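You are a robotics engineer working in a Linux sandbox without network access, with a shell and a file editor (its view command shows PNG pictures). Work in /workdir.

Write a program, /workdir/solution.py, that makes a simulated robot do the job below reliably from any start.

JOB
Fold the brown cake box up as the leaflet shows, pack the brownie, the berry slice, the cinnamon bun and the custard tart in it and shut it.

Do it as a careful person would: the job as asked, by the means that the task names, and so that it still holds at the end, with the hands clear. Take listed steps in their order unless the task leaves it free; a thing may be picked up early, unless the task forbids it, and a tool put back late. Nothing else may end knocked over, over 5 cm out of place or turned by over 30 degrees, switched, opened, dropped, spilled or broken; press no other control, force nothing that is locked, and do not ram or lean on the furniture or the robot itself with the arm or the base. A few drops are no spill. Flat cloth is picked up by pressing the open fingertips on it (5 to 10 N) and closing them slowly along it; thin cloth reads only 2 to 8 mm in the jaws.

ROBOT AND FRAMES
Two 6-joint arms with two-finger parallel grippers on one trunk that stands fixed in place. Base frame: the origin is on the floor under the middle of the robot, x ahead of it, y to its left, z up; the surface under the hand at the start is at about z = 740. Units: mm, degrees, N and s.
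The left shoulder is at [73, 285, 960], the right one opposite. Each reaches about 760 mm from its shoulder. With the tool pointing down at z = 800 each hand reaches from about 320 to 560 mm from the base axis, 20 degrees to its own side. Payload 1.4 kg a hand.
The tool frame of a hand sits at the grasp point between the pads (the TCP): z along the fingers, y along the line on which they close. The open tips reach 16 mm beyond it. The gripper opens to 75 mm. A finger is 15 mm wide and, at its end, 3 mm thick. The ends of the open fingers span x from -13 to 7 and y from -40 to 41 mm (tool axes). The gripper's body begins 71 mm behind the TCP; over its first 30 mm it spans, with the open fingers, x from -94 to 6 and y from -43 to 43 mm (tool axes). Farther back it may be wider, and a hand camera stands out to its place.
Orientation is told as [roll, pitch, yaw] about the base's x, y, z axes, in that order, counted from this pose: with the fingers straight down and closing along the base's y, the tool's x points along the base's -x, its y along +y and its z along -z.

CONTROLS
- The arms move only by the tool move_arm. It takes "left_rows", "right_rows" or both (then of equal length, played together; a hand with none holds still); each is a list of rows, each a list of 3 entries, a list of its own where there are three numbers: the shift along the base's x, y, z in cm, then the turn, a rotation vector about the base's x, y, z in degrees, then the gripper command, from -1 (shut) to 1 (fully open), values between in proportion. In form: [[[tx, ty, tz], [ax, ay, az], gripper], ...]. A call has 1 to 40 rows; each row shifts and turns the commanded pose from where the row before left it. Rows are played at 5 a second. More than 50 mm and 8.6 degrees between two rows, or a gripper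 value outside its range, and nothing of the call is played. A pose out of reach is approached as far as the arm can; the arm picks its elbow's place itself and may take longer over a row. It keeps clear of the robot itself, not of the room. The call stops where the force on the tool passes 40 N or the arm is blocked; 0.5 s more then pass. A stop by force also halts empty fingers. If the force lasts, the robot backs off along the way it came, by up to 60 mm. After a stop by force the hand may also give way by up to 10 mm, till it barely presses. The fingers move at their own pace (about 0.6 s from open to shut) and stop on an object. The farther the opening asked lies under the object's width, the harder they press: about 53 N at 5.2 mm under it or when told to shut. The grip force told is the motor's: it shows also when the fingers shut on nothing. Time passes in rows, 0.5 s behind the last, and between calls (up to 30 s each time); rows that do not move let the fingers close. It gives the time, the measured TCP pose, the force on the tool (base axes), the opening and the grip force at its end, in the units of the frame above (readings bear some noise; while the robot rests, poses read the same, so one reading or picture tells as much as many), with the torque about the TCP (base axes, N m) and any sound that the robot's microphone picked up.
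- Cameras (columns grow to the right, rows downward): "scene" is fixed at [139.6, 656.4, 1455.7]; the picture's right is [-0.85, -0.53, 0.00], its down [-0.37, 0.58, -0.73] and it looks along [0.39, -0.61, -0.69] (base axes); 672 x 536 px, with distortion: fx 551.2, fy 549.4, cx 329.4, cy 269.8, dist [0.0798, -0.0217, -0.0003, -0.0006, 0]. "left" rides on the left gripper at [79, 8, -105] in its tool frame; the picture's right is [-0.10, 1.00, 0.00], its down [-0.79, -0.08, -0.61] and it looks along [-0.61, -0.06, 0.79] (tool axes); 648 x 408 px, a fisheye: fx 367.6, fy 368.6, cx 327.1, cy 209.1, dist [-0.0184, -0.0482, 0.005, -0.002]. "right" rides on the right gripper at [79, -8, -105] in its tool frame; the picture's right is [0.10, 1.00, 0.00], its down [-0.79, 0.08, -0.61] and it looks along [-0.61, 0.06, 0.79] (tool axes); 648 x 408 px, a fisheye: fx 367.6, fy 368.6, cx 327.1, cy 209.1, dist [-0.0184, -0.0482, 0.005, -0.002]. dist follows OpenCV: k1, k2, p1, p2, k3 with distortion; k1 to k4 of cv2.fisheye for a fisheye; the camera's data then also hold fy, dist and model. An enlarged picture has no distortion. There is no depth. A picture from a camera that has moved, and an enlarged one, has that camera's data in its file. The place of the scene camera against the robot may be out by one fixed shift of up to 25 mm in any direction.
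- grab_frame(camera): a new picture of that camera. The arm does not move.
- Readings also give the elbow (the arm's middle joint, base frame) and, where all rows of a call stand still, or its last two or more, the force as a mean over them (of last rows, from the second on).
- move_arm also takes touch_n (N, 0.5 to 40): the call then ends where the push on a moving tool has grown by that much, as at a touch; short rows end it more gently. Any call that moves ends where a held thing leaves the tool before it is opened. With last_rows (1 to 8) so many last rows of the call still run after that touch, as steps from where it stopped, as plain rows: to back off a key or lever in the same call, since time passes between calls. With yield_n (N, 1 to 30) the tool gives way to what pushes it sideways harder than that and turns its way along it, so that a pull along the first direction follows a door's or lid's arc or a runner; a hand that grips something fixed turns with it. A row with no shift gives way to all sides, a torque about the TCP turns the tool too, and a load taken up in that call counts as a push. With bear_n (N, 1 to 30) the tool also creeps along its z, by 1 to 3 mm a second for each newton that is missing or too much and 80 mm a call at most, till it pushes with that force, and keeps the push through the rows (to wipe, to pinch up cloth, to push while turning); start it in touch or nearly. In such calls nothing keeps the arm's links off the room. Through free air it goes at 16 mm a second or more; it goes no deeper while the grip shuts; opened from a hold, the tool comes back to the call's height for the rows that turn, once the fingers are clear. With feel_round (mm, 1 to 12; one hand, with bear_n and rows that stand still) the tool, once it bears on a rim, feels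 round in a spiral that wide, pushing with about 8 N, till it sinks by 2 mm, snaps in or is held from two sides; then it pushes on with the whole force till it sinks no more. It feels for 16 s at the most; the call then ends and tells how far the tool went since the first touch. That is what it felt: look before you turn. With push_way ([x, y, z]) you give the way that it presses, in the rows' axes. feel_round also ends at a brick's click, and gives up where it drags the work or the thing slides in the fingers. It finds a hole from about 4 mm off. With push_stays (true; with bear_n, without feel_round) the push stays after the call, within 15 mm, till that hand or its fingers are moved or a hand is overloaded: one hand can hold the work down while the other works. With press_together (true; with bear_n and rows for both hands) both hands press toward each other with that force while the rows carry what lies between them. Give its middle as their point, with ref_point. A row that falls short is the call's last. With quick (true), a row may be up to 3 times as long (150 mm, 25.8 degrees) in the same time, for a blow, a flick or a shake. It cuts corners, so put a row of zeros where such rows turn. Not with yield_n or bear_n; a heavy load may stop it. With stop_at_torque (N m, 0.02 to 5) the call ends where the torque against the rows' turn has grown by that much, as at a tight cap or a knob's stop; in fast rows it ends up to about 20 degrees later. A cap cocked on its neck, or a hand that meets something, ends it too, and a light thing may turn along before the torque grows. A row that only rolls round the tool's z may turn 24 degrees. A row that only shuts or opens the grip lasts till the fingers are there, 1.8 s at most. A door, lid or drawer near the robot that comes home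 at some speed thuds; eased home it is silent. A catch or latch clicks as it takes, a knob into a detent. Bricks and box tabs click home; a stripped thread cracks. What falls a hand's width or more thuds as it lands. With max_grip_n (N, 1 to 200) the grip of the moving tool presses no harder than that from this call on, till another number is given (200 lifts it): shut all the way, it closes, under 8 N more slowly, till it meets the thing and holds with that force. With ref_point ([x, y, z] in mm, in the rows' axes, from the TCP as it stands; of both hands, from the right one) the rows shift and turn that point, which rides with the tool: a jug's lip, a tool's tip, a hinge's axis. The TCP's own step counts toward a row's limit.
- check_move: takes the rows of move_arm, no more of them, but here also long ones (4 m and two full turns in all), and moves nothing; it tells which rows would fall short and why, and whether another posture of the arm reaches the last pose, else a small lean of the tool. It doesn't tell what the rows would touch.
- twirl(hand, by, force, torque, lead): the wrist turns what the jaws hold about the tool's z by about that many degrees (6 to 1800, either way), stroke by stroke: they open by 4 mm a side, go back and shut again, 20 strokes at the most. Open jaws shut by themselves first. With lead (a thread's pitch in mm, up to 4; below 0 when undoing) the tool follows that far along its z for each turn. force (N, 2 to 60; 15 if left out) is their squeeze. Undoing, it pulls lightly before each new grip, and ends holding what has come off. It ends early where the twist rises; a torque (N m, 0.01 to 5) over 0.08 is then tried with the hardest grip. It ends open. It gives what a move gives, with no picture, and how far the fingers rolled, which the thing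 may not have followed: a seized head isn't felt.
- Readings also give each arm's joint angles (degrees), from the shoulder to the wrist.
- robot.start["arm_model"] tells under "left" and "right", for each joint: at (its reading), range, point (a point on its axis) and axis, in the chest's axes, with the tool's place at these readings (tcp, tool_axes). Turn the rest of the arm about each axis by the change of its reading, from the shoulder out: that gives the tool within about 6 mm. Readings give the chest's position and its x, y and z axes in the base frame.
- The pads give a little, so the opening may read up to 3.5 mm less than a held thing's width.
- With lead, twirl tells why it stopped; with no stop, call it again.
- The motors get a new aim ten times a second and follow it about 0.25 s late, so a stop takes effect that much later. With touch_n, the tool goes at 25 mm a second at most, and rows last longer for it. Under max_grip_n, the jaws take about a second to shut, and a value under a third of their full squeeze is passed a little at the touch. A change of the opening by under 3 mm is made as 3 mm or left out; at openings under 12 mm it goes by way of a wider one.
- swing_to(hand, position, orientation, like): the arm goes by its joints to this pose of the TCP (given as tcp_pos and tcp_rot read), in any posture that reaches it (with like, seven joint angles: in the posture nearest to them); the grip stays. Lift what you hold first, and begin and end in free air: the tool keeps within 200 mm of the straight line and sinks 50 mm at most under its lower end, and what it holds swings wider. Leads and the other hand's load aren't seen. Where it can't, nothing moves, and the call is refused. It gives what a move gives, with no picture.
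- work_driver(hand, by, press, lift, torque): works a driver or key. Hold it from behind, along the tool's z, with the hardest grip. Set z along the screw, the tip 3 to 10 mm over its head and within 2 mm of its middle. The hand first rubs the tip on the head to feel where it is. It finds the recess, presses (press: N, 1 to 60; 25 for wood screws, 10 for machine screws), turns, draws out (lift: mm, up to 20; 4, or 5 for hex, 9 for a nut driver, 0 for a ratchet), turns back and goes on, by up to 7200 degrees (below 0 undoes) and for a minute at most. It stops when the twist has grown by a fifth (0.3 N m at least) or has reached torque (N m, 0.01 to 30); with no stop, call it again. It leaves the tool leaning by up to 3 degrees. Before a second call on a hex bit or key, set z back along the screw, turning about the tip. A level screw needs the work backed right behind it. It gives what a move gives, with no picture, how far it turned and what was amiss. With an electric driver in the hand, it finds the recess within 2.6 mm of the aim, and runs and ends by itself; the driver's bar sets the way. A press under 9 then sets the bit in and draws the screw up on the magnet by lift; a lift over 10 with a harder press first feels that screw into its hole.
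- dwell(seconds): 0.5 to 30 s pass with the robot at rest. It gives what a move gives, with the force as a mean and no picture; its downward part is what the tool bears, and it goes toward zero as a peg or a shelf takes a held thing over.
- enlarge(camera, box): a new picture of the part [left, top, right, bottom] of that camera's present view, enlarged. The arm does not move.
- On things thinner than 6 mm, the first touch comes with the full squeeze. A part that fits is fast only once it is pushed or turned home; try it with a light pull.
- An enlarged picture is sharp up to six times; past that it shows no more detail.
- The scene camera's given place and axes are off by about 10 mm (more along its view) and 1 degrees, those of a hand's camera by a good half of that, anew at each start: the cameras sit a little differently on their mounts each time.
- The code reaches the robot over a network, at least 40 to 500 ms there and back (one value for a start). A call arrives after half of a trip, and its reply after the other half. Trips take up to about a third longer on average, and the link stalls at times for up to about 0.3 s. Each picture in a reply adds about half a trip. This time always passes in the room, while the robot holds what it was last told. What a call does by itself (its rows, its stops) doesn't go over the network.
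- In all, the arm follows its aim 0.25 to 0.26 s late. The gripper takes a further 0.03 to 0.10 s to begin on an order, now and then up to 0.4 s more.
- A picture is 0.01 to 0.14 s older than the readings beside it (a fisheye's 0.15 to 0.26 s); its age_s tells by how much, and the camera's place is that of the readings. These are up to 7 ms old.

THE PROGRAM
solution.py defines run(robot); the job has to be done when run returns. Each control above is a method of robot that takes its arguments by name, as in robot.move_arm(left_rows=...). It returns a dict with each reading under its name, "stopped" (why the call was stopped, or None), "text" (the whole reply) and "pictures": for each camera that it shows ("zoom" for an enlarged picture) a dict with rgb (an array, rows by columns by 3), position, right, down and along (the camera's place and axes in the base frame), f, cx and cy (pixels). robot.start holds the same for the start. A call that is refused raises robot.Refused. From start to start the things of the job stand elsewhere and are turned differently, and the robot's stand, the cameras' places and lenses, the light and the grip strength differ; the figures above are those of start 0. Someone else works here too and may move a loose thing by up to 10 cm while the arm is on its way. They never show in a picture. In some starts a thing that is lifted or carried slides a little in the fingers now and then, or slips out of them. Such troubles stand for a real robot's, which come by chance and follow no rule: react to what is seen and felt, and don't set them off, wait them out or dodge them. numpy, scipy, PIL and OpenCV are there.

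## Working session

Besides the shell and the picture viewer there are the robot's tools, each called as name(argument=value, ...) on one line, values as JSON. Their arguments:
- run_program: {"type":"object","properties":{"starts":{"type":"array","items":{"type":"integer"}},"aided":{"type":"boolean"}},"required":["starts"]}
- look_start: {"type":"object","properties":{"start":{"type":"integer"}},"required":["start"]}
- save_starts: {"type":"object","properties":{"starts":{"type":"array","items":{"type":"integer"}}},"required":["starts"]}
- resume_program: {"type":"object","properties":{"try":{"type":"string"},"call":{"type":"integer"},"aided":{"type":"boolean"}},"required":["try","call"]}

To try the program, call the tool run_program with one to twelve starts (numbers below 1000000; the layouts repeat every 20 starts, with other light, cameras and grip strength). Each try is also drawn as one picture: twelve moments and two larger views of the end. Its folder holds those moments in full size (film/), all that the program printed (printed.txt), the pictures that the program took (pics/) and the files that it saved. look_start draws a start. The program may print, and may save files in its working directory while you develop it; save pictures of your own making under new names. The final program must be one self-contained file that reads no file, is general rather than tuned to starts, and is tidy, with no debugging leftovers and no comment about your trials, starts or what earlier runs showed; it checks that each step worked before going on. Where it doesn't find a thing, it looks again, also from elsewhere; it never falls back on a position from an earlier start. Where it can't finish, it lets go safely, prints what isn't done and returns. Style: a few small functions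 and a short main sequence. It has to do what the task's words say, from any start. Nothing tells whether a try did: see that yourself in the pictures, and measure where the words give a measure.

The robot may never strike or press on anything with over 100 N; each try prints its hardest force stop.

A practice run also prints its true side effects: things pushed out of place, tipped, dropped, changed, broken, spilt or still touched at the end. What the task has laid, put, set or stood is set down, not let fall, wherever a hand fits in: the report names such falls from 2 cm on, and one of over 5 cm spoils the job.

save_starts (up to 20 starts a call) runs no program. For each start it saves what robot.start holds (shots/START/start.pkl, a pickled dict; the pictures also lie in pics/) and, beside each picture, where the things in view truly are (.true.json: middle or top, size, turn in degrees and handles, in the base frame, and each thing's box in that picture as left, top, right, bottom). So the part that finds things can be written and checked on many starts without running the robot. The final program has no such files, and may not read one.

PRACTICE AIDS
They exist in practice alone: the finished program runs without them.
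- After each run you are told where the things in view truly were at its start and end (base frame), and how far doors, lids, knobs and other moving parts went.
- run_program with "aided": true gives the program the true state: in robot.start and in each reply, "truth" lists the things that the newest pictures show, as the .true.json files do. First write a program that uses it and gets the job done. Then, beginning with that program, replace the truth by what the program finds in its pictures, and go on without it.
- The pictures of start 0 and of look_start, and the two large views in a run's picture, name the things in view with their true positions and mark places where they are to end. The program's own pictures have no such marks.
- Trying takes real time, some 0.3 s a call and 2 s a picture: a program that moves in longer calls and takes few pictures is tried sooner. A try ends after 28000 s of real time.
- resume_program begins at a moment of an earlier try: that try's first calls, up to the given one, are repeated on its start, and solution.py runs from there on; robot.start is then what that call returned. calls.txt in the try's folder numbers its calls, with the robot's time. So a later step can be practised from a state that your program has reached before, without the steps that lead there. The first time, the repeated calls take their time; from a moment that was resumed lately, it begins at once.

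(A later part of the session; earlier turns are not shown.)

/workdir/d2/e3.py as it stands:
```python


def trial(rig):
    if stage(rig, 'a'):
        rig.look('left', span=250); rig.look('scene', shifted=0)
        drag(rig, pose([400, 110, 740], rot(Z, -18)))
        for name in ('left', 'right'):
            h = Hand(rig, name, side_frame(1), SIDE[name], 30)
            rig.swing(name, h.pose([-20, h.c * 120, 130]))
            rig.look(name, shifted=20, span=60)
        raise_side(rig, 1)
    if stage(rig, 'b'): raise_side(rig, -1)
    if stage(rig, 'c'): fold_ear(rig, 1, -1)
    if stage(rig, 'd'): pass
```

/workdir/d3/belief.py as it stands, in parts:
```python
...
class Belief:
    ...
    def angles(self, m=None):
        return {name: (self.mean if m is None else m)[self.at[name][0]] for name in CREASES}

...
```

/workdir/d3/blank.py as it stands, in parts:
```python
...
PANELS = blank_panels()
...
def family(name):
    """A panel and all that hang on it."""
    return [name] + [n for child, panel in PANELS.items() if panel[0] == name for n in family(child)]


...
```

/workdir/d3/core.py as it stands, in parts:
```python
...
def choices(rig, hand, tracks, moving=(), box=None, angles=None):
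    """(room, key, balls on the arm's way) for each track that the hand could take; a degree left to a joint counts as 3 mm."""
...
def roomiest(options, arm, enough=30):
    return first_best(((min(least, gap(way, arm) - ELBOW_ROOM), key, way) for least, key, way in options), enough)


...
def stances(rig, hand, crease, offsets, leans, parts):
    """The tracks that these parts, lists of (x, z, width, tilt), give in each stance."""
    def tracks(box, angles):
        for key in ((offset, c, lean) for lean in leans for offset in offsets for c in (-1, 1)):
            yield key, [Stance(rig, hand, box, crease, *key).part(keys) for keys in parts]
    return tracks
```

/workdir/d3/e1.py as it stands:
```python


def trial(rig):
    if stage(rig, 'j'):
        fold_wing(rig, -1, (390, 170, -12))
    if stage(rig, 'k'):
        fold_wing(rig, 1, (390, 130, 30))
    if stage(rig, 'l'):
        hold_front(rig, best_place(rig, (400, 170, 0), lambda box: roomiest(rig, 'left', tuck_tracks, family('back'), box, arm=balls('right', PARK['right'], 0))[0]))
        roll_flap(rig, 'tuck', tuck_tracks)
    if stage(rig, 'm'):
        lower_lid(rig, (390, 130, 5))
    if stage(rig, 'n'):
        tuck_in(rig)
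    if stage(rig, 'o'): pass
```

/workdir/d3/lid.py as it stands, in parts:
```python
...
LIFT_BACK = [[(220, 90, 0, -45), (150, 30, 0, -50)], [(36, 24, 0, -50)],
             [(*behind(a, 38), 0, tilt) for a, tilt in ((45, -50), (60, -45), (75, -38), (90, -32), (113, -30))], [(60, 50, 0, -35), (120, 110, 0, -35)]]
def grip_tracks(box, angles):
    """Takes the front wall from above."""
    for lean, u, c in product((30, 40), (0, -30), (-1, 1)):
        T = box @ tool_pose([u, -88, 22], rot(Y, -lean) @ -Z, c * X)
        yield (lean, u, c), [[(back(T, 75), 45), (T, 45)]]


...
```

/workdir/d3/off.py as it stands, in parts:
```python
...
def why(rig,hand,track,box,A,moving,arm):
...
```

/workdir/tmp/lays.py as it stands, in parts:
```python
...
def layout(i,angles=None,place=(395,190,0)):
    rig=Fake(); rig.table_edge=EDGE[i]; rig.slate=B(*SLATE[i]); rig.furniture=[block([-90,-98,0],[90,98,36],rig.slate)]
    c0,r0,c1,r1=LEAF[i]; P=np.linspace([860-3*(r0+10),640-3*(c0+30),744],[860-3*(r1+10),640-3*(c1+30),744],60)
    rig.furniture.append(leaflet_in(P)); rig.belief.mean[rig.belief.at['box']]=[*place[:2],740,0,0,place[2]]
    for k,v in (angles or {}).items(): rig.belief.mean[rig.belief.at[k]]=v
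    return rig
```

```bash
cd /workdir && cat d3/sides.py d3/flaps.py d3/survey.py d3/belief.py
```

```text
# ---------------------------------------------------------------- the side walls

BITE = [[(-30, 85, 75, 0)], [(-18, 3, 75, -2), (-18, 3, 55, 42), (-55, 3, 75, 0), (-55, 3, 30, 42)]]


def side_tracks(rig, s):
    return stances(rig, 'left', ('side', s), (0, -35, 35), (10, 20, 0), BITE)


def behind(angle, r, off=4):
    """The point, in a crease's frame, that lies off the middle of a wall at that angle, on its outer side."""
    c, s = np.cos(np.radians(angle)), np.sin(np.radians(angle))
    return r * c + off * s, 1.5 + r * s - off * c


def nip(hand, width, tilts, push, grip):
    """A small step in which the hand closes and tilts about its inner fingertip, which keeps bearing on the floor."""
    opening, at = max(width, hand.width() - 6), hand.tip(-1, 6)
    hand.go(*[hand.stop(*at, (hand.width() + opening) / 2 + 6, tilt, force=(-push / 5, -push), opening=opening) for tilt in tilts], max_grip_n=grip)
    TRACE.append('%.0f' % tang(hand.crease))  # DEBUG


def bend(hand, inside, push, steep):
    """Takes the wall by its edge, then, once it can be closed on, by its outer face."""
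    for tilts in (range(0, 19, 3), (21, 24, 27), (31, 34), (37, 40), *[(40,)] * 3)[:7 if steep else 3]:
        if hand.width() > 1.1 * inside:
            nip(hand, inside, tilts, push, 12)
    reach, start = -hand.tip()[0], hand.tilt()
    if steep and hand.width() < 1.1 * inside + 12 and reach > 25:
        for angle in (116, 124, 131, 138):
            x, z = np.subtract(behind(angle, 0.66 * reach, 1.5), (-reach, 4))
            if np.hypot(x, z) < hand.width() - 2:
                tilt = np.degrees(np.arctan2(z, x))
                nip(hand, np.hypot(x, z), np.linspace(start, tilt, int(abs(tilt - start) / 3) + 2)[1:], push, 28)
                start = tilt


def bite(rig, s, attempt):
    """One fingertip holds the floor down; the other pad takes a side wall, and the hand tilts and closes."""
    belief, name, tracks = rig.belief, ('side', s), side_tracks(rig, s)
    make_room(rig, [tracks], family(name))
    key = choose(rig, 'left', tracks, family(name))
    approach(rig, 'left', tracks, key)
    hand, angle = Stance(rig, 'left', belief.box(), name, *key), belief.angles()[name]
    inside, push = min(55, 68 - 51 * np.cos(np.radians(angle - 4))), 22 if angle < 28 else 17
    level = (-1.7, -2.8, -0.6, -3.6)[attempt % 4] if angle < 4 else 0
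    T = hand.pose(37.5 - inside, 3 + 0.65 * level, 75, level, 0)
    follow(rig, 'left', [(above(T, 75), 75), (above(T, 8), 75)], step=15, max_grip_n=200)
    rig.settle('left', above(T, 8), 1.5)
    rig.go('left', T, step=4)
    press(rig, 'left', T, -push * Z, hand.corner(0 if angle < 4 else -1, 75), deepest=10)
    TRACE[:] = ['  bite %.0f:' % angle]  # DEBUG
    belief.expect(name, min(angle + 15, 85), 18)
    rig.grip('left', 60, max_grip_n=12, wait=3)
    try:  # DEBUG
        bend(hand, inside, push, angle > 28)
    finally:  # DEBUG
        print(*TRACE)  # DEBUG
    at, tilt, widths = hand.tip(-1, 6), hand.tilt(), [*np.arange(hand.width(), 75, 8), 75, 75]
    hand.go(*[hand.stop(*at, width + 6, tilt, force=(0, -5), opening=lag) for width, lag in zip(widths[1:], widths)],
            hand.stop(at[0], 45, 81, tilt, opening=75), hand.stop(*BITE[0][0]), step=20, max_grip_n=200)


TRACE = []  # DEBUG


def crease_tracks(most, box, angles):
    """Pinches the far side wall and lays it well over the floor."""
    for lean, c in product((0, 15, -15, 30), (-1, 1)):
        turn = [(box @ folded({('side', 1): a})['side', 1] @ tool_pose([108, 0, 1.5], rot(Z, lean) @ -X, c * Y), 0) for a in np.linspace(97, most, 9)]
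        T = turn[0][0]
        yield (lean, c), ([(back(T, 60), 75), (T, 75)], turn, turn[::-1], [(T, 40), (back(T, 60), 40)])


def crease_far_side(rig, attempt):
    tracks = partial(crease_tracks, 153)
    make_room(rig, [tracks], family(('side', 1)))
    roll_flap(rig, ('side', 1), tracks, 22)


def raise_sides(rig):
    until(rig, 'raise the right side wall', past(rig, ('side', 1), 66), partial(bite, rig, 1), 12)
    until(rig, 'crease the right side wall', past(rig, ('side', 1), 86.5), partial(crease_far_side, rig))
    until(rig, 'raise the left side wall', past(rig, ('side', -1), 71), partial(bite, rig, -1), 12)


# ---------------------------------------------------------------- ears and wings

def flap_pose(name, r, z, lean, c):
    """The tool's pose on the flat blank, pointing along a flap's crease, r out from it and z inward of the card."""
    _, at, axis, _ = PANELS[name]
    way, station = (-name[1] * X, 120) if name[0] == 'ear' else (-Y, 282)
    out = np.cross(Z, axis)
    return tool_pose([*at, CARD / 2] - station * way + r * out + z * Z, rot(np.cross(way, out), lean) @ way, c * out)


def roll_tracks(name, mosts, box, angles):
    """Pinches a flap, turns it about its crease and back to where it will rest, and lets go."""
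    carrier, radius = (('side', name[1]), 46) if name[0] == 'ear' else ('back', 32)
    for most, ahead, raised, lean, c in product(mosts, (12, 30), (0, 20, -15) if carrier == 'back' else (0, -8), (0, -20, 15, -35), (-1, 1)):
        def at(a, f=1):
            return box @ folded({**angles, carrier: angles[carrier] + raised * f, name: a})[name] @ flap_pose(name, radius + 2 * c, 0, lean, c)

        now, rest = angles[name] + ahead, 0.6 * most - 6
        yield (most, ahead, raised, lean, c), (
            [(back(at(now, 0), 50), 62), (at(now, 0), 62)], [(at(a, min(1, i / 6)), 0) for i, a in enumerate(np.linspace(now, most, 13))],
            [(at(a, f), 0) for a, f in zip(np.linspace(most, rest, 7), np.linspace(1, 0, 7))], [(at(rest, 0), 28), (back(at(rest, 0), 50), 28)])


def fork_tracks(name, box, angles):
    """Straddles the panel that bears a flap, and sweeps the flap down on it, with some mm more for the arms' give."""
    parent, give = box @ folded(angles)[PANELS[name][0]], 20 if name[0] == 'wing' else 6
    for lean in (0, -25, 25):
        for c in (-1, 1):
            def at(r, z, out=0):
                return back(parent @ flap_pose(name, r + 12 + 6 * c, z / 2 - 5, lean, c), out), z + 10

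            sweep = [at(34 * np.cos(a) - give * f, 34 * np.sin(a)) for a, f in zip(np.radians([70, 90, 115, 140]), (0.3, 0.65, 0.85, 1))]
            yield (lean, c), ([at(0, 40, 75), at(38, 34, 45), at(38, 30)], sweep, [at(-40, 44), at(0, 48), at(25, 48), at(25, 48, 45), at(0, 40, 75)])


def reach_flap(rig, name, tracks):
    """Brings the open left hand to a flap; gives the rest of its track."""
    moving = family(wall_of(name))
    come, *rest = approach(rig, 'left', tracks, choose(rig, 'left', tracks, moving))
    follow(rig, 'left', come, step=20)
    for crease in moving:
        rig.belief.loosen(crease, 12 if PANELS[crease][0] == name else 7 if crease in ('back', 'lid') else 1.5)
    now = rig.belief.angles()[name]
    rig.belief.expect(name, (now + 95) / 2, abs(95 - now) / 4 + 6)
    return rest


def roll_flap(rig, name, tracks, force=0):
    turn, unturn, leave = reach_flap(rig, name, tracks)
    pinch(rig, 'left')
    follow(rig, 'left', turn[:-3], -min(force, 10) * Z, step=12, turn=6)
    follow(rig, 'left', turn[-3:], -force * Z, step=12, turn=6)
    print('  rolled %.0f w%.1f' % (tang(name), rig.width('left')), rig.push('left').round())  # DEBUG
    follow(rig, 'left', unturn, step=12)
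    rig.grip('left', leave[0][1], wait=2)
    follow(rig, 'left', leave, step=20)


def squeeze_flap(rig, name):
    sweep, leave = reach_flap(rig, name, partial(fork_tracks, name))
    follow(rig, 'left', sweep, step=8)
    pinch(rig, 'left', 30)
    print('  squeezed %.0f w%.1f' % (tang(name), rig.width('left')))  # DEBUG
    rig.grip('left', 50, max_grip_n=200, wait=2)
    follow(rig, 'left', leave, step=15)


def fold_ear(rig, name, attempt):
    tracks = partial(roll_tracks, name, (166,) if rig.belief.angles()[name] > 45 else (166, 120))
    make_room(rig, [tracks], family(wall_of(name)))
    roll_flap(rig, name, tracks, 10)


def fold_ears(rig):
    for name in product(['ear'], (-1, 1), (1, -1)):
        until(rig, 'fold an ear in', past(rig, name, 85), partial(fold_ear, rig, name), 7)


# ---------------------------------------------------------------- the table

CELL = 3.0
GRID = np.stack(np.meshgrid(np.arange(100, 860, CELL), np.arange(-520, 640, CELL), [TABLE + 4], indexing='ij'), -1)[:, :, 0]


def top_view(views, grid):
    """The colours at a grid of points, each from the nearest camera that shows it, as shares of the table's colour; else NaN."""
    colours, nearest = np.full(grid.shape, np.nan), np.full(grid.shape[:2], np.inf)
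    for pic, camera in views:
        P = apply(inv(camera), grid)
        far, uv = np.linalg.norm(P, axis=2), project(pic, P)
        seen = (sample(np.pad(pic['clear'], 1).astype(np.float32), uv + 1) > 0.99) & (P[..., 2] > 0.6 * far)
        rgb = sample(pic['rgb'].astype(np.float32), uv) + 5
        plain = rgb[seen & (np.ptp(rgb, axis=2) < 0.2 * rgb.mean(2)) & (far < 1.3 * far.min() + 20)]
        if len(plain) > 200:
            use = seen & (far < nearest)
            colours[use], nearest[use] = rgb[use] / np.median(plain[plain[:, 1] >= np.percentile(plain[:, 1], 35)], axis=0), far[use]
    return colours


def frame_round(points):
    """The frame and the half sizes of the smallest rectangle round points on the table."""
    middle, size, turn = cv2.minAreaRect(points[:, :2].astype(np.float32))
    return pose([*middle, TABLE], rot(Z, turn)), np.array(size) / 2


def leaflet_in(P):
    """The leaflet as a solid: it leans back from the straight edge that it shows to the robot."""
    ways = [rot(Z, a) @ X for a in range(-50, 51)]
    way = max(ways, key=lambda way: np.sum(P @ way < np.percentile(P @ way, 1) + 15))
    frame = pose(TABLE * Z + (np.percentile(P @ way, 1) - 5) * way, np.column_stack([way, np.cross(Z, way), Z]))
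    x, y, _ = apply(inv(frame), P).T
    return block([0, y[x < 30].min() - 15, -50], [150, y[x < 30].max() + 15, 290], frame @ pose(R=rot(Y, 15)))


def table_edge_in(light, bare, start):
    """The x, toward the robot from start, where the brightness first changes all along y."""
    change = cv2.dilate(np.nan_to_num(np.abs(light[2:] - light[:-2])), np.ones((5, 1), np.uint8))
    counted, x = (bare & grown(np.isfinite(light), -2))[1:-1], GRID[1:-1, 0, 0]
    share = ((change > 0.07) & counted).sum(1) / (counted.sum(1) + 40)
    return x[(x < start) & (share > 0.5)].max(initial=GRID[0, 0, 0]) - 5


def furnish(rig, views):
    """Finds the leaflet, the slate and the table's edge in pictures of the table."""
    colours, box = top_view(views, GRID), rig.belief.box()
    light, warmth = np.log(colours.mean(2)), np.log(colours[..., 0] / colours[..., 2])
    local = np.dstack([apply(inv(box), GRID)[..., :2], np.ones(light.shape + (2,))])
    blank = np.any([(local @ planes.T).max(2) < 12 for planes, _, _ in SHAPES.values()], axis=0)
    vivid, dark = grown((np.ptp(colours, axis=2) > 0.3 * colours.max(2)) & ~blank, -2), (light < -0.45) & ~blank
    slates = [p for p in patches(grown(grown(dark | grown(vivid, 3), -4), 4)) if 1500 < p.sum() < 7000 and (p & dark).sum() > 0.3 * p.sum()]
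    if not slates:
        raise Trouble('the slate is not found')
    slate = max(slates, key=lambda p: (p & vivid).sum())
    rig.slate, half = frame_round(GRID[slate])
    rig.furniture = [block([*-half, 0], [*half, 36], rig.slate)]
    paper = grown(grown((light + 4 * warmth > 0.22) & ~blank & ~grown(slate, 5) & (GRID[..., 0] > box[0, 3]), -5), 5)
    paper = max(patches(paper), key=lambda p: (p & vivid).sum(), default=paper)
    if paper.sum() > 500:
        rig.furniture.append(leaflet_in(GRID[paper]))
    rig.table_edge = table_edge_in(light, ~blank & ~grown(slate, 3), box[0, 3] - 40)
    return colours, slate, paper  # DEBUG


def table_views(rig):
    """Goes over the table with the hand cameras; gives each picture with its camera's pose, and whether it showed the box."""
    for hand, x, y, turn in (('left', 370, 260, -90), ('left', 370, 450, -90), ('left', 370, 80, -90), ('right', 370, -80, -75), ('right', 400, -280, 0)):
        if hand not in rig.busy:
            park(rig, OTHER[hand])
            travel(rig, hand, ik(hand, pose([x, y, TABLE + 225], rot(Z, turn) @ DOWN)), 75)
            found = rig.look(hand, shifted=0, spans=(0, 130) if rig.belief.spread('box')[0] < 50 else (250,))
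            yield rig.view, found


def survey(rig):
    rig.look('left', spans=(250,))
    views, found = zip(*table_views(rig))
    if not any(found):
        raise Trouble('the box is not found')
    furnish(rig, views)
    print('edge', rig.table_edge, 'slate', untwist(rig.slate)[[0, 1, 5]], len(rig.furniture), found, bstr(rig.belief))  # DEBUG


def view_tracks(middle, bearing, box, angles):
    for turn, height in product((0, 20, -20, 40, -40), (215, 185)):
        way = rot(Z, bearing + turn) @ X
        yield (turn, height), [[(box @ tool_pose([0, middle, height] - 105 * way, -Z, -way), 75)]]


def inspect(rig):
    """Looks down on the box, from one side after another, till its place and its creases are known."""
    belief, seen = rig.belief, False
    on_lid = set(belief.unsure()) & set(family('back')) or belief.angles()['lid'] > 15
    for view in ((130, 0), (130, 50), (100, -50)) if on_lid else ((0, -90), (0, 0), (0, 70)):
        tracks = partial(view_tracks, *view)
        room, key, _ = roomiest(choices(rig, 'left', tracks), other_arm(rig, 'left'))
        if room > 0:
            go_to(rig, 'left', tracks, key)
            seen = rig.look('left', shifted=0 if seen else 10) or seen
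            for crease, angle in belief.angles().items():
                belief.loosen(crease, 8 * (angle > 10 and not seen))
        if seen and not belief.unsure():
            break
    if not seen:
        belief.loosen('box', [60, 60, 0, 0, 0, 15])
        if not any(found for _, found in table_views(rig)):
            raise Trouble('the box is lost')
    compare(belief)  # DEBUG


def past(rig, crease, angle):
    return lambda: rig.belief.angles()[crease] > angle and crease not in rig.belief.unsure()


def until(rig, task, done, step, tries=5):
    """Tries a step, and looks at the box after each try, till it is done."""
    for attempt in range(tries):
        if done():
            return
        try:
            step(attempt)
        except Trouble as trouble:
            print(f'Another try to {task}: {trouble}.')
            for hand in SIDE:
                withdraw(rig, hand)
        inspect(rig)
    if not done():
        raise Trouble(f'could not {task}')


# ---------------------------------------------------------------- what is known

CREASES = [name for name in PANELS if name != 'floor' and name[0] != 'tab']
SLACK = np.array([1.3, 1.3, 1.3, 0.3, 0.3, 0.3])
TABLE = 740.0


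class Belief:
    """One Gaussian over the errors of the arms, the box's place and its crease angles."""

    def __init__(self):
        spreads = {'box': [150, 150, 4, 0.2, 0.2, 30], **{name: [0.05] for name in CREASES}}
        for hand in SIDE:
            spreads[hand], spreads[hand, 'slack'] = [1, 1, 1, 2, 2, 2, 5, 5, 3], SLACK
        ends = np.cumsum([len(s) for s in spreads.values()])
        self.at = {name: np.arange(end - len(s), end) for (name, s), end in zip(spreads.items(), ends)}
        self.mean, self.cov = np.zeros(ends[-1]), np.diag(np.concatenate(list(spreads.values()))**2)
        self.mean[self.at['box'][:3]] = 380, 120, TABLE

    def box(self, m=None):
        return twist((self.mean if m is None else m)[self.at['box']])

    def angles(self, m=None):
        return {name: (self.mean if m is None else m)[self.at[name][0]] for name in CREASES}

    def spread(self, name):
        return np.sqrt(np.diag(self.cov)[self.at[name]])

    def unsure(self):
        return [name for name in CREASES if self.spread(name)[0] > 5]

    def error(self, hand, q):
        """The matrix that gives, from the mean, how far the tool truly lies from its reading at these joint angles."""
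        T, points, axes = chain(hand, q)
        A = np.zeros((6, len(self.mean)))
        shift = np.vstack([np.radians(np.cross(axes, T[:3, 3] - points)), np.eye(3)])
        A[:, self.at[hand]] = np.hstack([shift @ T[:3, :3], np.vstack([axes, np.zeros((3, 3))]) @ T[:3, :3]]).T
        A[:, self.at[hand, 'slack']] = np.eye(6)
        return A

    def loosen(self, name, spread, keep=1.0):
        i = self.at[name]
        self.mean[i] *= keep
        self.cov[i] *= keep
        self.cov[:, i] *= keep
        self.cov[i, i] += np.square(spread)

    def expect(self, crease, angle, spread):
        self.loosen(crease, spread, keep=0)
        self.mean[self.at[crease]] = angle

    def places(self, m, camera):
        T = inv(camera(m)) @ self.box(m)
        return {name: T @ place for name, place in folded(self.angles(m)).items()}

    def fit(self, pic, camera, start, reaches, skip=()):
        """Fits the box's edges to a picture; camera(mean) is its pose. Gives mean, covariance, and the edges matched and sought."""
        x, H = start - self.mean, inv(self.cov)
        for reach in reaches:
            i, goal, n, sought = find_edges(pic, self.places(self.mean + x, camera), reach, skip)

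            def residuals(x):
                return ((project(pic, edge_points(self.places(self.mean + x, camera), i)[0]) - goal) * n).sum(1)

            if len(i) < 10:
                return self.mean, self.cov, i[:0], sought
            x, H = solve(residuals, x, inv(self.cov), rounds=1, soft=max(reach / 5, 0.7))
        return self.mean + x, inv(H), i[np.abs(residuals(x)) < 1.2], sought

    def search(self, pic, camera, span):
        """The mean with the box shifted and turned to where its outline best parts brown from not brown."""
        places, view = self.places(self.mean, camera), inv(camera(self.mean))
        P, ways = edge_points(places, slice(None, None, 9))
        P = np.vstack([P + s * unit(np.cross(ways, P)) for s in (-11, 11)])
        card = np.isfinite(cast(places, unit(P))[0])
        P, weight = apply(inv(places['floor']), P), np.where(card, 1 / card.sum(), -0.7 / (~card).sum())
        tint = pic['brown'] / (pic['grey'] + 10)
        score = np.where(pic['clear'], np.where((tint > 0.25) & (tint < 0.9), 1, -1), 0).astype(np.float32)
        score = np.pad(cv2.GaussianBlur(score, (0, 0), 3), 1)
        shifts = np.stack(np.meshgrid(*[np.arange(-span, span + 1, 10.0)] * 2, [0]), -1).reshape(-1, 3)
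        best = (-np.inf, None)
        for turn in range(-48, 49, 4):
            m = self.mean.copy()
            m[self.at['box'][5]] += turn
            fits = sample(score, project(pic, apply(view, apply(self.box(m), P) + shifts[:, None])) + 1) @ weight
            m[self.at['box'][:3]] += shifts[fits.argmax()]
            best = max(best, (fits.max(), m), key=lambda b: b[0])
        return best[1]

    def scan(self, pic, camera, mean, creases, middles, reaches):
        """The mean with these creases at the angles, so far about those middles, that best explain what is brown and how it is shaded."""
        at = [self.at[crease][0] for crease in creases]
        counts = np.minimum(2 * (reaches // 5) + 3, 2 * (350**(1 / len(at)) // 2) + 1)
        tried = np.array(list(product(*[np.linspace(-r, r, int(n)) for r, n in zip(reaches, counts)]))) + middles
        means = np.tile(mean, (len(tried), 1))
        means[:, at] = tried
        options, moving = [self.places(m, camera) for m in means], owned_by(families(creases))
        uv = np.vstack([project(pic, edge_points(places, moving)[0][::3]) for places in options])
        swept = cv2.fillConvexPoly(np.zeros(pic['grey'].shape, np.uint8), cv2.convexHull(uv.astype(np.int32)), 1)
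        rows, cols = np.nonzero(grown(swept, 4) & pic['clear'])
        if len(rows) < 200:
            return mean
        rows, cols = np.random.default_rng(0).permutation(np.c_[rows, cols])[:2500].T
        sight, light = rays(pic, np.c_[cols, rows]), np.log(pic['grey'][rows, cols] + 10)
        brown = pic['brown'][rows, cols] > 0.25 * (pic['grey'][rows, cols] + 10)
        costs = 2 * ((tried - self.mean[at])**2 / self.cov[at, at]).sum(1)
        for i, places in enumerate(options):
            far, face = cast(places, sight)
            card = np.isfinite(far)
            shades = [light[card & brown & (face == f)] for f in np.unique(face[card & brown])]
            costs[i] += (card != brown).sum() + sum(np.minimum(np.abs(s - np.median(s)), 0.4).sum() * 2 for s in shades)
        return means[costs.argmin()]

    def update(self, pic, camera, span):
        """Takes in a picture, in which the box may lie that far from where it is expected. False if the box is not found."""
        self.loosen('box', np.array([1, 1, 0, 0, 0, 0.2]) * span)
        unsure, start = self.unsure(), self.search(pic, camera, span) if span else self.mean
        mean, cov, matched, sought = self.fit(pic, camera, start, (40, 25, 12, 6, 3) if self.spread('box')[0] > 5 else (20, 12, 6, 3), families(unsure))
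        if unsure:
            before = {crease: (self.angles()[crease], self.spread(crease)[0]) for crease in unsure}
            for wall in dict.fromkeys(map(wall_of, unsure)):
                group = [crease for crease in unsure if wall_of(crease) == wall]
                middles, spreads = np.transpose([before[crease] for crease in group])
                mean = self.scan(pic, camera, mean, group, middles, 2 * spreads)
                for crease in group * (len(group) > 2):
                    mean = self.scan(pic, camera, mean, [crease], self.angles(mean)[crease], np.array([before[crease][1]]))
            for crease in unsure:
                self.expect(crease, self.angles(mean)[crease], 5)
            mean, cov, matched, sought = self.fit(pic, camera, mean, (12, 7, 4, 3))
        self.mean, self.cov = mean, cov
        for crease in unsure:
            edges = owned_by([member for member in family(crease) if member == crease or member not in unsure])
            if edges[matched].sum() < max(7, 0.45 * edges[sought].sum()):
                self.expect(crease, *before[crease])
        known = ~owned_by(families(self.unsure()))
        self.score = known[matched].sum(), known[sought].sum()  # DEBUG
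        return known[matched].sum() > max(25, 0.5 * known[sought].sum())
```

```bash
cd /workdir && cat d3/eye.py d3/dbg.py d3/off.py d3/shut.py d3/mk.sh tmp/lays.py; cat runs/075_start25/printed.txt | head -60
```

```text
# ---------------------------------------------------------------- seeing

FINGER = [np.array([[6, 22.3, -46], [6.3, 17.8, -36], [5.3, 7.75, -9], [6.4, 2.8, 14]]), np.array([[6.5, 2, 15.3], [6.5, 0.8, 15.3]]),
          np.array([[4.5, 0, 16], [-5, 0, 16], [-18, 0.1, 2], [-37.3, 1.3, -20]])]


def prepare(pic):
    """Adds a picture's brightness and its brownness."""
    rgb = cv2.GaussianBlur(pic['rgb'].astype(np.float32), (0, 0), 0.8)
    pic['grey'], pic['brown'] = rgb.mean(2), rgb[..., 0] - rgb[..., 2]
    return pic


def finger_outline(width):
    parts = [along(line, step) for line, step in zip(FINGER, (3, 0.3, 2.5))]
    P, ways = np.vstack([p[0] for p in parts]) + [0, width / 2, 0], np.vstack([p[1] for p in parts])
    return np.vstack([P, P * [1, -1, 1]]), np.vstack([-ways, ways * [1, -1, 1]])


def solve(residuals, x, information, rounds=2, soft=1.0):
    """Robust Gauss-Newton steps on residuals(x), with x expected near zero; gives x and its information."""
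    for _ in range(rounds):
        r = residuals(x)
        J = np.column_stack([(residuals(x + d) - r) * 100 for d in np.eye(len(x)) / 100])
        step = np.zeros(len(x))
        for _ in range(6):
            w = 1 / (1 + ((r + J @ step) / soft)**2)
            H = J.T * w @ J * GRAIN / soft**2 + information
            step = -np.linalg.solve(H, J.T @ (w * r) * GRAIN / soft**2 + information @ x)
        x = x + step
    return x, H


GRAIN = 0.3


def camera_in_hand(pic, mount, width):
    """Where the camera truly sits in the tool's frame, from the fingers' outline."""
    P, ways = finger_outline(width)

    def seen(x):
        T = inv(mount @ twist(x))
        return image_normals(pic, apply(T, P), ways @ T[:3, :3].T)

    n = seen(np.zeros(6))[1]
    shifts = np.stack(np.meshgrid(*[np.arange(-21, 22, 1.5)] * 3), -1).reshape(-1, 3)
    uv, light = project(pic, apply(inv(mount), P[::2]) - shifts[:, None]), np.log(cv2.GaussianBlur(pic['grey'], (0, 0), 1.5) + 10)
    contrast = np.clip(sample(light, uv + 3 * n[::2]) - sample(light, uv - 3 * n[::2]), -0.5, 0.5).sum(1)
    x = np.r_[shifts[contrast.argmax()], 0, 0, 0]
    for reach in (6, 4, 3):
        (uv, n), s = seen(x), np.arange(-reach - 1, reach + 2.0)
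        profile = sample(pic['grey'], uv[:, None] + s[:, None] * n[:, None])
        offset, height = best_step(profile[:, 2:] - profile[:, :-2], s[1:-1])
        goal, good = uv + offset[:, None] * n, height > 8
        x, _ = solve(lambda x: ((seen(x)[0] - goal) * n).sum(1)[good], x, np.diag(1 / np.array([8, 8, 8, 0.4, 0.4, 0.4])**2), soft=reach / 10)
    return mount @ twist(x)


def hide_robot(pic, mount, width, body):
    """Marks what the camera's own gripper and the rest of the robot, balls in the camera's axes, leave clear of a picture."""
    covered = np.ones(pic['grey'].shape, np.uint8)
    cv2.circle(covered, (round(pic['cx']), round(pic['cy'])), round(0.94 * pic['f']), 0, -1)
    for *middle, radius in body:
        if middle[2] > radius:
            cv2.circle(covered, project(pic, np.array(middle)).astype(int).tolist(), int(pic['f'] * radius / np.linalg.norm(middle)), 1, -1)
    finger = np.vstack([FINGER[0], FINGER[2], [[-80, 0, -68], [7, 0, -72], [7, 25, -72], [7, 25, -58]]]) + [0, width / 2, 0]
    palm = np.array([[x, y, z] for x, z in ((9, -66), (9, -100), (-90, -70)) for y in np.linspace(-45, 45, 7)])
    for part in (finger, finger * [1, -1, 1], palm):
        cv2.fillConvexPoly(covered, cv2.convexHull(project(pic, apply(inv(mount), part)).astype(np.int32)), 1)
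    pic['clear'] = ~grown(covered, 3)


def find_edges(pic, places, reach, skip):
    """Looks across each of the box's expected edges for the real one: index, pixel found, normal; and those sought."""
    i, uv, n, outline = visible_edges(pic, places)
    use = (outline | (reach <= 7)) & ~owned_by(skip)[i]
    i, uv, n, outline = i[use], uv[use], n[use], outline[use]
    if not len(i):
        return i, uv, n, i
    s = np.arange(-reach - 3, reach + 4.0)
    at = uv[:, None] + s[:, None] * n[:, None]
    grey, brown = (sum(sample(pic[k], at + d * n[:, None, ::-1] * [1, -1]) for d in (-1.5, 0, 1.5)) / 3 for k in ('grey', 'brown'))
    tint, before, after = brown / (grey + 10), slice(0, -6), slice(6, None)
    drop = (brown[:, 2:-4] - brown[:, 4:-2]) * (tint[:, before] > 0.25) * (tint[:, after] < 0.25) * (grey[:, after] > 0.5 * grey[:, before])
    change = np.abs(grey[:, 2:-4] - grey[:, 4:-2]) * (tint[:, before] > 0.25) * (tint[:, after] > 0.25)
    offset, height = best_step(np.where(outline[:, None], drop, change), s[3:-3])
    goal = uv + offset[:, None] * n
    good = (height > 5) & (sample(pic['clear'].astype(np.float32), goal)[:] > 0.9)
    return i[good], goal[good], n[good], i


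import pickle
np.set_printoptions(precision=1, suppress=True, linewidth=200)
LOG = []
TRUE = {}
NAMES = {'front wall': 'front', 'wall top': 'rim', 'inner wall': 'inner', 'back wall': 'back', 'lid': 'lid', 'lid flap': 'tuck'}
for _n, _s in (('left', -1), ('right', 1)):
    NAMES.update({_n + ' side': ('side', _s), _n + ' front ear': ('ear', _s, -1), _n + ' back ear': ('ear', _s, 1), _n + ' lid wing': ('wing', _s)})
def short(k): return k if isinstance(k, str) else k[0] + ''.join('-+'[s > 0] for s in k[1:])
def take(r):
    for t in r.get('truth') or []:
        n = t['name'].replace('brown cake box', '').strip()
        TRUE[NAMES.get(n, n or 'box')] = t
def tang(k): return TRUE.get(k, {}).get('now', np.nan)
def tstr(r=None):
    if r: take(r)
    b = TRUE.get('box', {})
    return 'T[%s %s%s %s]' % (' '.join('%.0f' % v for v in b.get('centre', [])), b.get('yaw'), ' tilt%s' % b['tilt'] if b.get('tilt') else '', changed('T', {k: t['now'] for k, t in TRUE.items() if 'now' in t}))
SEEN = {}
def changed(kind, d):
    out = [(k, a) for k, a in d.items() if abs(a - SEEN.get((kind, k), 0)) > 2]
    SEEN.update({(kind, k): a for k, a in out})
    return ' '.join('%s=%.0f' % (short(k), a) for k, a in out)
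def bstr(b, m=None):
    x = (b.mean if m is None else m)[b.at['box']]
    return 'B[%.0f %.0f %.1f %.1f %s]' % (*x[:3], x[5], changed('B', b.angles(m)))
def compare(b):
    out = [(k, a) for k, a in b.angles().items() if abs(a - SEEN.get(('C', k), 0)) > 3 or abs(a - tang(k)) > 4]
    SEEN.update({('C', k): a for k, a in out})
    x, t = b.mean[b.at['box']], TRUE.get('box', {})
    off = np.r_[x[:2], x[5]] - [*t.get('centre', [0, 0])[:2], t.get('yaw', 0)]
    print('    ', *['%s=%.0f/%.0f' % (short(k), a, tang(k)) for k, a in out], *['?' + short(k) for k in b.unsure()], '' if np.abs(off * [1, 1, 4]).max() < 18 else 'OFF %s' % off.round())
def note(rig, ways):
    take(rig.last)
    odd = [re.sub(r' \(the readings.*|; the commanded pose is now the measured one|, approached as far as the arm can| on the tool passed its limit| \((left|right) hand\)', '', l)[:130] for l in rig.last['text'].split('\n') if not l.startswith(('left_', 'right_', 'chest', 'clock', 'stops so')) and 'joints allow' not in l and 'left the tool' not in l]
    if odd: print('  ! %.0f' % rig.last['clock'], odd)
    LOG.append({'r': {k: v for k, v in rig.last.items() if k != 'pictures'}, 'cmd': dict(rig.command)})
def noted(rig, name, pic, camera, belief, span):
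    mean, (matched, sought) = belief.mean, belief.score
    take(rig.last)
    im = pic['rgb'].copy()
    i, uv, n, outline = visible_edges(pic, rig.belief.places(mean, camera))
    for p, o in zip(uv, outline): cv2.circle(im, tuple((p * 8).astype(int).tolist()), 8, (0, 255, 255) if o else (255, 0, 0), -1, cv2.LINE_AA, 3)
    k = len(LOG); cv2.imwrite('v%03d_%s.jpg' % (k, name), im[:, :, ::-1])
    LOG.append({'r': {k: v for k, v in rig.last.items() if k != 'pictures'}, 'pic': {k: v for k, v in pic.items() if k not in ('grey', 'brown', 'clear')}, 'cam': name, 'mean': mean, 'prior': (rig.belief.mean.copy(), rig.belief.cov.copy()), 'clear': np.packbits(pic['clear']), 'span': span, 'score': belief.score, 'mount': dict(rig.mount), 'told': rig.told, 'true': dict(TRUE)})
    if VERBOSE or matched < 0.5 * sought and rig.slate is not None: print('  v%03d %s %d/%d' % (k, name, matched, sought), bstr(rig.belief, mean), tstr())
VERBOSE = False
SAID = [None]
def said(*a):
    if a[1:] != SAID[0]: print(*a)
    SAID[0] = a[1:]
def tell(rig, hand, what=''):
    r = rig.last
    print('  ' + what, apply(inv(rig.belief.box()) @ rig.tool(hand), TIP).round(), 'w%.1f/%.0f' % (r[hand + '_width'], r[hand + '_gripper_force']), 'F', (rig.push(hand) @ rig.belief.box()[:3, :3]).round(), tstr())
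def fine(*names): print('     ', ' '.join('%s=%.1f' % (short(k), tang(k)) for k in names))
def tips(rig, h):
    T = inv(rig.belief.box()) @ rig.tool(h); w = rig.width(h)
    return np.round(apply(T, [[0, -w / 2, 16], [0, w / 2, 16]]), 1)
def say(rig, h, what=''):
    r = rig.last
    print(what, '%.0fs' % r['clock'], h[0], *tips(rig, h), 'w%.1f/%.0fN' % (r[h + '_width'], r[h + '_gripper_force']), 'F', np.round(-np.array(r[h + '_ft_force']) @ rig.belief.box()[:3, :3]), tstr())
class Counted:
    def __init__(s, robot, n): s.r, s.n, s.start, s.Refused = robot, n, robot.start, robot.Refused
    def __getattr__(s, k):
        def f(**kw):
            out = getattr(s.r, k)(**kw); s.n += 1; take(out); return out
        return f
def mark(rig, name):
    d = {k: v for k, v in rig.__dict__.items() if k not in ('robot', 'belief', 'last', 'view')}
    pickle.dump({'rig': d, 'belief': rig.belief.__dict__, 'last': {k: v for k, v in rig.last.items() if k != 'pictures'}, 'n': rig.robot.n, 'name': name, 'true': TRUE}, open('mark_%s.pkl' % name, 'wb'))
    print('== mark', name, 'call', rig.robot.n, '%.0fs' % rig.last['clock'], tstr())
STAGE = [None]
def stage(rig, name):
    """True if this stage is to be run."""
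    if STAGE[0] in (None, name):
        STAGE[0] = None; mark(rig, name); return True
    return False
def run(robot):
    take(robot.start)
    if 'RESUME' in globals():
        import base64, zlib
        d = pickle.loads(zlib.decompress(base64.b64decode(RESUME)))
        rig = Rig.__new__(Rig); rig.clicks = 0; rig.__dict__.update(d['rig']); rig.belief = Belief(); rig.belief.__dict__.update(d['belief'])
        rig.last, rig.robot, STAGE[0] = d['last'], Counted(robot, d['n']), d['name']; TRUE.update(d['true'])
    else: rig = Rig(Counted(robot, 0))
    try: trial(rig)
    except Exception as e:
        import traceback; print('CRASH', repr(e), [(f.name, f.lineno) for f in traceback.extract_tb(e.__traceback__)][2:], tstr())
    finally: pickle.dump(LOG, open('log.pkl', 'wb'))
import json,pickle,os,sys,time
_d='/workdir/d3'
for _f in os.environ.get('MODS','geo').split(): exec(open(f'{_d}/{_f}.py').read())
np.set_printoptions(precision=2,suppress=True,linewidth=170)
def load(f):
    p=json.load(open(f.replace('.png','.json')))
    p={k:(np.array(v,float) if isinstance(v,list) else v) for k,v in p.items()}
    p['rgb']=cv2.imread(f)[:,:,::-1].copy(); return p
def save(f,rgb): cv2.imwrite(f,np.ascontiguousarray(rgb[:,:,::-1]))
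def start(i):
    s=pickle.load(open(f'/workdir/shots/{i}/start.pkl','rb')); th={}
    for c in('scene','left','right'):
        for x in json.load(open(f'/workdir/shots/{i}/pics/000_{c}.true.json'))['things']: th[x['name'].replace('brown cake box','').strip()]=x
    return s,th
def sheet(ims,cols,f,scale=1):
    ims=[cv2.resize(i,None,fx=scale,fy=scale,interpolation=cv2.INTER_AREA) if scale!=1 else i for i in ims]
    h=max(i.shape[0] for i in ims);w=max(i.shape[1] for i in ims)
    W=np.full((h*((len(ims)+cols-1)//cols),w*cols,3),255,np.uint8)
    for k,i in enumerate(ims): W[k//cols*h:k//cols*h+i.shape[0],k%cols*w:k%cols*w+i.shape[1]]=i if i.ndim==3 else i[...,None]
    save(f,W)
def dots(im,uv,col=(0,255,255),r=1):
    for p in uv:
        if np.all(np.abs(p)<5000): cv2.circle(im,tuple((p*8).astype(int).tolist()),int(r*8),col,-1,cv2.LINE_AA,3)
    return im
def tool_of(r,h): return pose(r[h+'_tcp_pos'],Rotation.from_euler('xyz',r[h+'_tcp_rot'],degrees=True).as_matrix()@DOWN)
class Fake:
    def __init__(s): s.furniture,s.table_edge,s.busy,s.belief,s.slate=[],0,set(),Belief(),None
    def width(s,h): return 0
def B(x,y,yaw): return pose([x,y,740],rot(Z,yaw))
def angs(**k):
    a={n:0 for n in CREASES}
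    for n in CREASES:
        for key,v in k.items():
            if key in (n, n[0]): a[n]=v
    return a
def why(rig,hand,track,box,A,moving,arm):
    worst={}
    for i,part in enumerate(track):
        for j,(T,w) in enumerate(part):
            q=ik(hand,T)
            if np.isnan(q[0]): worst['reach']=(-99,i,j); continue
            b=balls(hand,q,w); palm=b[:-11][b[:-11,3]>12]; m=np.minimum(q-LOW,HIGH-q)
            d={'j%d'%(k+1):3*m[k] for k in range(6)}
            d.update(elbow=2*(q[2]-30),body=clearance(b[:-3],BODY+rig.furniture),card=3*clearance(b,cards(box,A,moving if i else ())),arm=gap(b,arm)-35,own=gap(palm,b[-3:]),table=(palm[:,2]-palm[:,3]).min()-TABLE+10)
            for k,v in d.items():
                if v<worst.get(k,(30,))[0]: worst[k]=(v,i,j)
    return ' '.join('%s %.0f@%d.%d'%(k,*v) for k,v in sorted(worst.items(),key=lambda x:x[1][0])[:3])

def said(*a): pass


SHUT_LEFT = [[(150, 70, 0, -55, 1), (100, 10, 0, -55, 1)], [(40, 8, 0, -55, 1), (3, 44, 0, -55, 1), (3, 44, 75, -55, 1), (-6, 42, 75, -26, 1)]]
SHUT_RIGHT = [[(45, 95, 0, -30), (25, 30, 0, -50)], [(3, 25, 0, -50), (45, 95, 0, -30), (-20, 72, 0, -20), (-30, 56, 0, -10)]]


def see(rig, h, what=''):
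    rig.picture('scene'); take(rig.last); print(what, h.tip(1), 'w%.0f' % h.width(), h.push(), tstr())


def lower_lid(rig, usual):
    belief = rig.belief
    left, right = stances(rig, 'left', 'back', (0,), (20, 35, 5, -10), SHUT_LEFT), stances(rig, 'right', 'front', (0,), (20, 35, 5), SHUT_RIGHT)
    hold_front(rig, best_place(rig, usual, lambda box: min(roomiest(rig, hand, t, family('back'), box, arm=balls(OTHER[hand], PARK[OTHER[hand]], 0))[0] for hand, t in (('left', left), ('right', right)))))
    let_go(rig, 'right')
    key, (come, _) = approach(rig, 'right', right, PANELS, scan={'back': range(0, 50, 8), 'lid': range(25, 70, 7)})
    follow(rig, 'right', come, step=20)
    rig.busy.add('right')
    r = Stance(rig, 'right', belief.box(), 'front', *key)
    key, (come, _) = approach(rig, 'left', left, family('back'))
    h = Stance(rig, 'left', belief.box(), 'back', *key)
    print(bstr(belief))
    follow(rig, 'left', come, step=20)
    r.go(r.stop(3, 25, 0, -50, force=(-2, 0)))
    a = belief.angles()['back']
    h.go(*[h.stop(*behind(b, r_, -55), 1, -f * np.array([np.sin(np.radians(b)), -np.cos(np.radians(b))])) for b, r_, f in ((a - 4, 65, 0), (a - 4, 46, 0), (40, 42, 2), (60, 42, 3))], step=8); see(rig, h)
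    h.go(h.stop(14, 42, 0, -55, 1, (-4, 1)), h.stop(-2, 44, 0, -55, 1, (-6, 0)), step=6); see(rig, h)
    h.go(*[h.stop(-2, 44, w, -55, 1, (-6, 0)) for w in (13, 20, 27)], step=8); see(rig, h)
    h.go(*[h.stop(-2, 44, w, -55, 1, (-6, 0)) for w in (35, 45, 55, 65, 75)], step=8); see(rig, h)
    h.go(h.stop(-2, 42, 75, -26, 1, (-6, 0)), step=8, turn=3); see(rig, h)
    h.go(h.stop(3, 42, 75, -26, 1), step=4)
    r.go(r.stop(30, 30, 0, -50), r.stop(60, 70, 0, -40), r.stop(45, 130, 0, -25), step=15); see(rig, h)
    belief.expect('back', 87, 3); belief.loosen('tuck', 3)
    print(rig.look('right', shifted=6, scan={'lid': range(55, 90, 4), 'tuck': range(35, 80, 8)}), bstr(belief), tstr())
    rig.keys = [(s.c, s.lean) for s in (r, h)]


def tuck_in(rig):
    belief = rig.belief
    r, h = Stance(rig, 'right', belief.box(), 'front', 0, *rig.keys[0]), Stance(rig, 'left', belief.box(), 'back', 0, *rig.keys[1])
    r.go(r.stop(30, 92, 0, -35), r.stop(0, 88, 0, -35), step=10)
    for x, z, f in ((-15, 82, 3), (-28, 80, 6), (-30, 72, 6), (-28, 64, 6)):
        rig.play({'right': [r.stop(x, z, 0, -35, force=(-f, 0))], 'left': [h.stop(3, 42, 75, -26, 1, (-f, 0))]}, step=5); see(rig, r); fine('back', 'lid', 'tuck')
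    rig.play({'right': [r.stop(10, 64, 0, -35)], 'left': [h.stop(3, 42, 75, -26, 1)]}, step=5); see(rig, r); fine('back', 'lid', 'tuck')
    h.go(h.stop(25, 70, 75, -25, 1), h.stop(60, 120, 75, -25, 1), step=10)
    r.go(r.stop(15, 110, 0, -20), r.stop(-30, 110, 0, 0), r.stop(-30, 90, 0, 0), step=12); see(rig, r); fine('back', 'lid', 'tuck')
    for _ in range(2):
        rig.play({'right': [(rig.command['right'], 0)]}, wait=15, bear_n=10, push_way=[0, 0, -1]); rig.command['right'] = rig.reading('right'); see(rig, r); fine('back', 'lid', 'tuck')
    r.go(r.stop(-25, 65, 0, -10), r.stop(-10, 130, 0, -10), step=5); see(rig, r)
    rig.busy.clear(); park(rig, 'left'); park(rig, 'right'); rig.robot.dwell(seconds=10); see(rig, r); fine(*CREASES)
#!/bin/bash
# mk.sh [-r mark.pkl] files...
R=""; if [ "$1" = "-r" ]; then R=$(realpath $2); shift 2; fi
cd /workdir/d3; cat geo.py arm.py blank.py eye.py belief.py rig.py core.py survey.py "$@" dbg.py > ../solution.py
if [ -n "$R" ]; then python3 -c "
import base64,zlib,pickle,sys
b=open('$R','rb').read(); print('RESUME =',base64.b64encode(zlib.compress(b))); print('resume at call',pickle.loads(b)['n'],file=sys.stderr)" >> ../solution.py; fi
python3 -m py_compile ../solution.py
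LEAF={0:(42,64,182,96),1:(40,72,175,57),2:(50,64,186,19),3:(70,80,212,80),4:(11,111,153,91),5:(33,46,170,47),6:(63,89,208,96),7:(46,47,182,71),8:(58,26,197,25),9:(60,67,202,68),10:(82,60,218,42),11:(75,75,207,70),12:(26,49,166,32),13:(30,37,168,24),14:(87,66,225,54),15:(35,51,180,66),16:(65,63,208,93),17:(22,48,162,71),18:(35,67,178,97),19:(54,52,195,38)}
SLATE={0:(428,-240,-63),1:(512,-220,28),2:(638,-179,-12),3:(439,-311,-51),4:(459,-143,-6),5:(523,-130,-37),6:(413,-87,69),7:(489,-270,1),8:(527,-206,-10),9:(377,-296,-62),10:(563,-266,-25),11:(298,-213,135),12:(462,-183,83),13:(573,-135,176),14:(670,-370,20),15:(554,-164,0),16:(354,-290,11),17:(491,-104,-5),18:(512,-209,20),19:(632,-164,8)}
EDGE=[191,224,280,125,152,287,170,227,275,200,230,140,250,290,200,235,190,227,190,290]
def layout(i,angles=None,place=(395,190,0)):
    rig=Fake(); rig.table_edge=EDGE[i]; rig.slate=B(*SLATE[i]); rig.furniture=[block([-90,-98,0],[90,98,36],rig.slate)]
    c0,r0,c1,r1=LEAF[i]; P=np.linspace([860-3*(r0+10),640-3*(c0+30),744],[860-3*(r1+10),640-3*(c1+30),744],60)
    rig.furniture.append(leaflet_in(P)); rig.belief.mean[rig.belief.at['box']]=[*place[:2],740,0,0,place[2]]
    for k,v in (angles or {}).items(): rig.belief.mean[rig.belief.at[k]]=v
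    return rig
== mark c call 295 724s T[399 213 742 -10.0 side-=72 ear-+=92 ear--=87 ear++=86 ear+-=87 side+=88]
  place room 10 [370. 145. -19.]
  room 52 (30, 1, -35, 1)
     front=17/16 side-=72/72 ear--=88/86 ear-+=92/92 side+=88/88 ear+-=87/86 ear++=85/86 
  room 8 (35, 25, 1) (15, -1, 15)
  68/6/5 89/6/5 90/21/13 90/51/13 90/76/11 90/97/12 90/98/40 90/98/58
  closed w9.2 90 77 103 89
  ! 818 ['heard: click, click']
     front=90/90 rim=82/81 inner=98/98 side-=91/91 
== mark d call 350 830s T[377 139 742 -20.0 side-=91 ear--=90 ear+-=90 front=90 rim=81 inner=98]
  room 28 (30, 0, -1)
  place room 24 [390. 130.   5.]
  room 46 (0, 1, 20)
  lifted -0 101
     lid=40/42 
  place room -14 [430. 180.  21.]
  room -14 (-30, 1, 5)
Another try to raise the back wall: there is no room to work.
     
  room 25 (40, 0, -1)
  place room -25 [450. 180.  29.]
  room -25 (0, 1, 5)
Another try to raise the back wall: there is no room to work.
     
  room 24 (40, 0, -1)
  place room -31 [410. 155.   5.]
  room -31 (0, 1, 5)
Another try to raise the back wall: there is no room to work.
     
  room 24 (40, 0, -1)
  place room -35 [410. 205.  21.]
  room -35 (-30, 1, -10)
Another try to raise the back wall: there is no room to work.
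     
  room 24 (40, 0, -1)
  place room -38 [330. 180.  29.]
  room -38 (-30, 1, -10)
Another try to raise the back wall: there is no room to work.
     rim=82/87 inner=98/92 
CRASH Trouble('could not raise the back wall') [('raise_lid', 1489), ('until', 1049)] T[361 173 742 18.0 rim=87 inner=92 lid=38]
```

```bash
cd /workdir && cat > tmp/o1.py <<'E'
import os
os.environ['MODS']='geo arm blank eye belief rig core survey carry sides flaps front lid'
exec(open('d3/off.py').read()); exec(open('tmp/lays.py').read())
base={('side',-1):90,('side',1):90,'front':90,'rim':82,'inner':98,**{('ear',s,t):90 for s in(-1,1) for t in (-1,1)}}
for come in ([(220, 90, 0, -45), (150, 30, 0, -50)],[(265, 75, 0, -50), (200, 25, 0, -55)],[(250, 70, 0, -50), (190, 25, 0, -55)],[(240, 60, 0, -50), (190, 20, 0, -50)]):
  for lid in (36,45):
    rig=layout(5,{**base,'lid':lid},(390,130,5)); rig.grip_key=(30,0,-1)
    parts=[come]+LIFT_BACK[1:]
    tr=stances(rig,'left','back',(0,-30),(20,35,5,-10),parts)
    box=rig.belief.box(); A=rig.belief.angles()
    held=list(choices(rig,'right',lambda *s:[(rig.grip_key,dict(grip_tracks(*s))[rig.grip_key])],PANELS,box))
    r=roomiest(choices(rig,'left',tr,family('back'),box),held[0][2])
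    print(come,lid,r[:2],why(rig,'left',dict(tr(box,A))[r[1]],box,A,family('back'),held[0][2]))
E
python3 tmp/o1.py; grep -n "LIFT_BACK" -A4 d3/e1.py d3/e3.py | head; ls d2 2>/dev/null; cat tmp/ed.py
```

```text
[(220, 90, 0, -45), (150, 30, 0, -50)] 36 (np.float64(-73.56719018773356), (-30, 1, 35)) card -74@0.1 body 17@0.0
[(220, 90, 0, -45), (150, 30, 0, -50)] 45 (np.float64(16.24703404738699), (0, 1, 5)) card 16@0.1 j4 28@0.0
[(265, 75, 0, -50), (200, 25, 0, -55)] 36 (np.float64(37.94388382334671), (0, 1, 20)) 
[(265, 75, 0, -50), (200, 25, 0, -55)] 45 (np.float64(37.94388382334671), (0, 1, 20)) 
[(250, 70, 0, -50), (190, 25, 0, -55)] 36 (np.float64(32.50259065292664), (0, 1, 20)) 
[(250, 70, 0, -50), (190, 25, 0, -55)] 45 (np.float64(37.94388382334671), (0, 1, 20)) 
[(240, 60, 0, -50), (190, 20, 0, -50)] 36 (np.float64(15.371930294028857), (0, 1, 35)) card 15@0.1
[(240, 60, 0, -50), (190, 20, 0, -50)] 45 (np.float64(37.94388382334671), (0, 1, 20)) 
arm.py
belief.py
blank.py
dbg.py
e1.py
e10.py
e11.py
e12.py
e13.py
e14.py
e2.py
e3.py
e4.py
e5.py
e6.py
e7.py
e8.py
e9.py
eye.py
front.py
geo.py
lib.py
lib2.py
lib3.py
lib_old.py
lid.py
mk.sh
off.py
rig.py
side.py
import re
def sub(f,a,b,n=1):
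    s=open('/workdir/d3/'+f).read(); assert a in s,(f,a); open('/workdir/d3/'+f,'w').write(s.replace(a,b) if n==0 else s.replace(a,b,n))
def cut(f,a,b,new=''):
    s=open('/workdir/d3/'+f).read(); i=s.index(a); j=s.index(b,i) if b else len(s); open('/workdir/d3/'+f,'w').write(s[:i]+new+s[j:])
```

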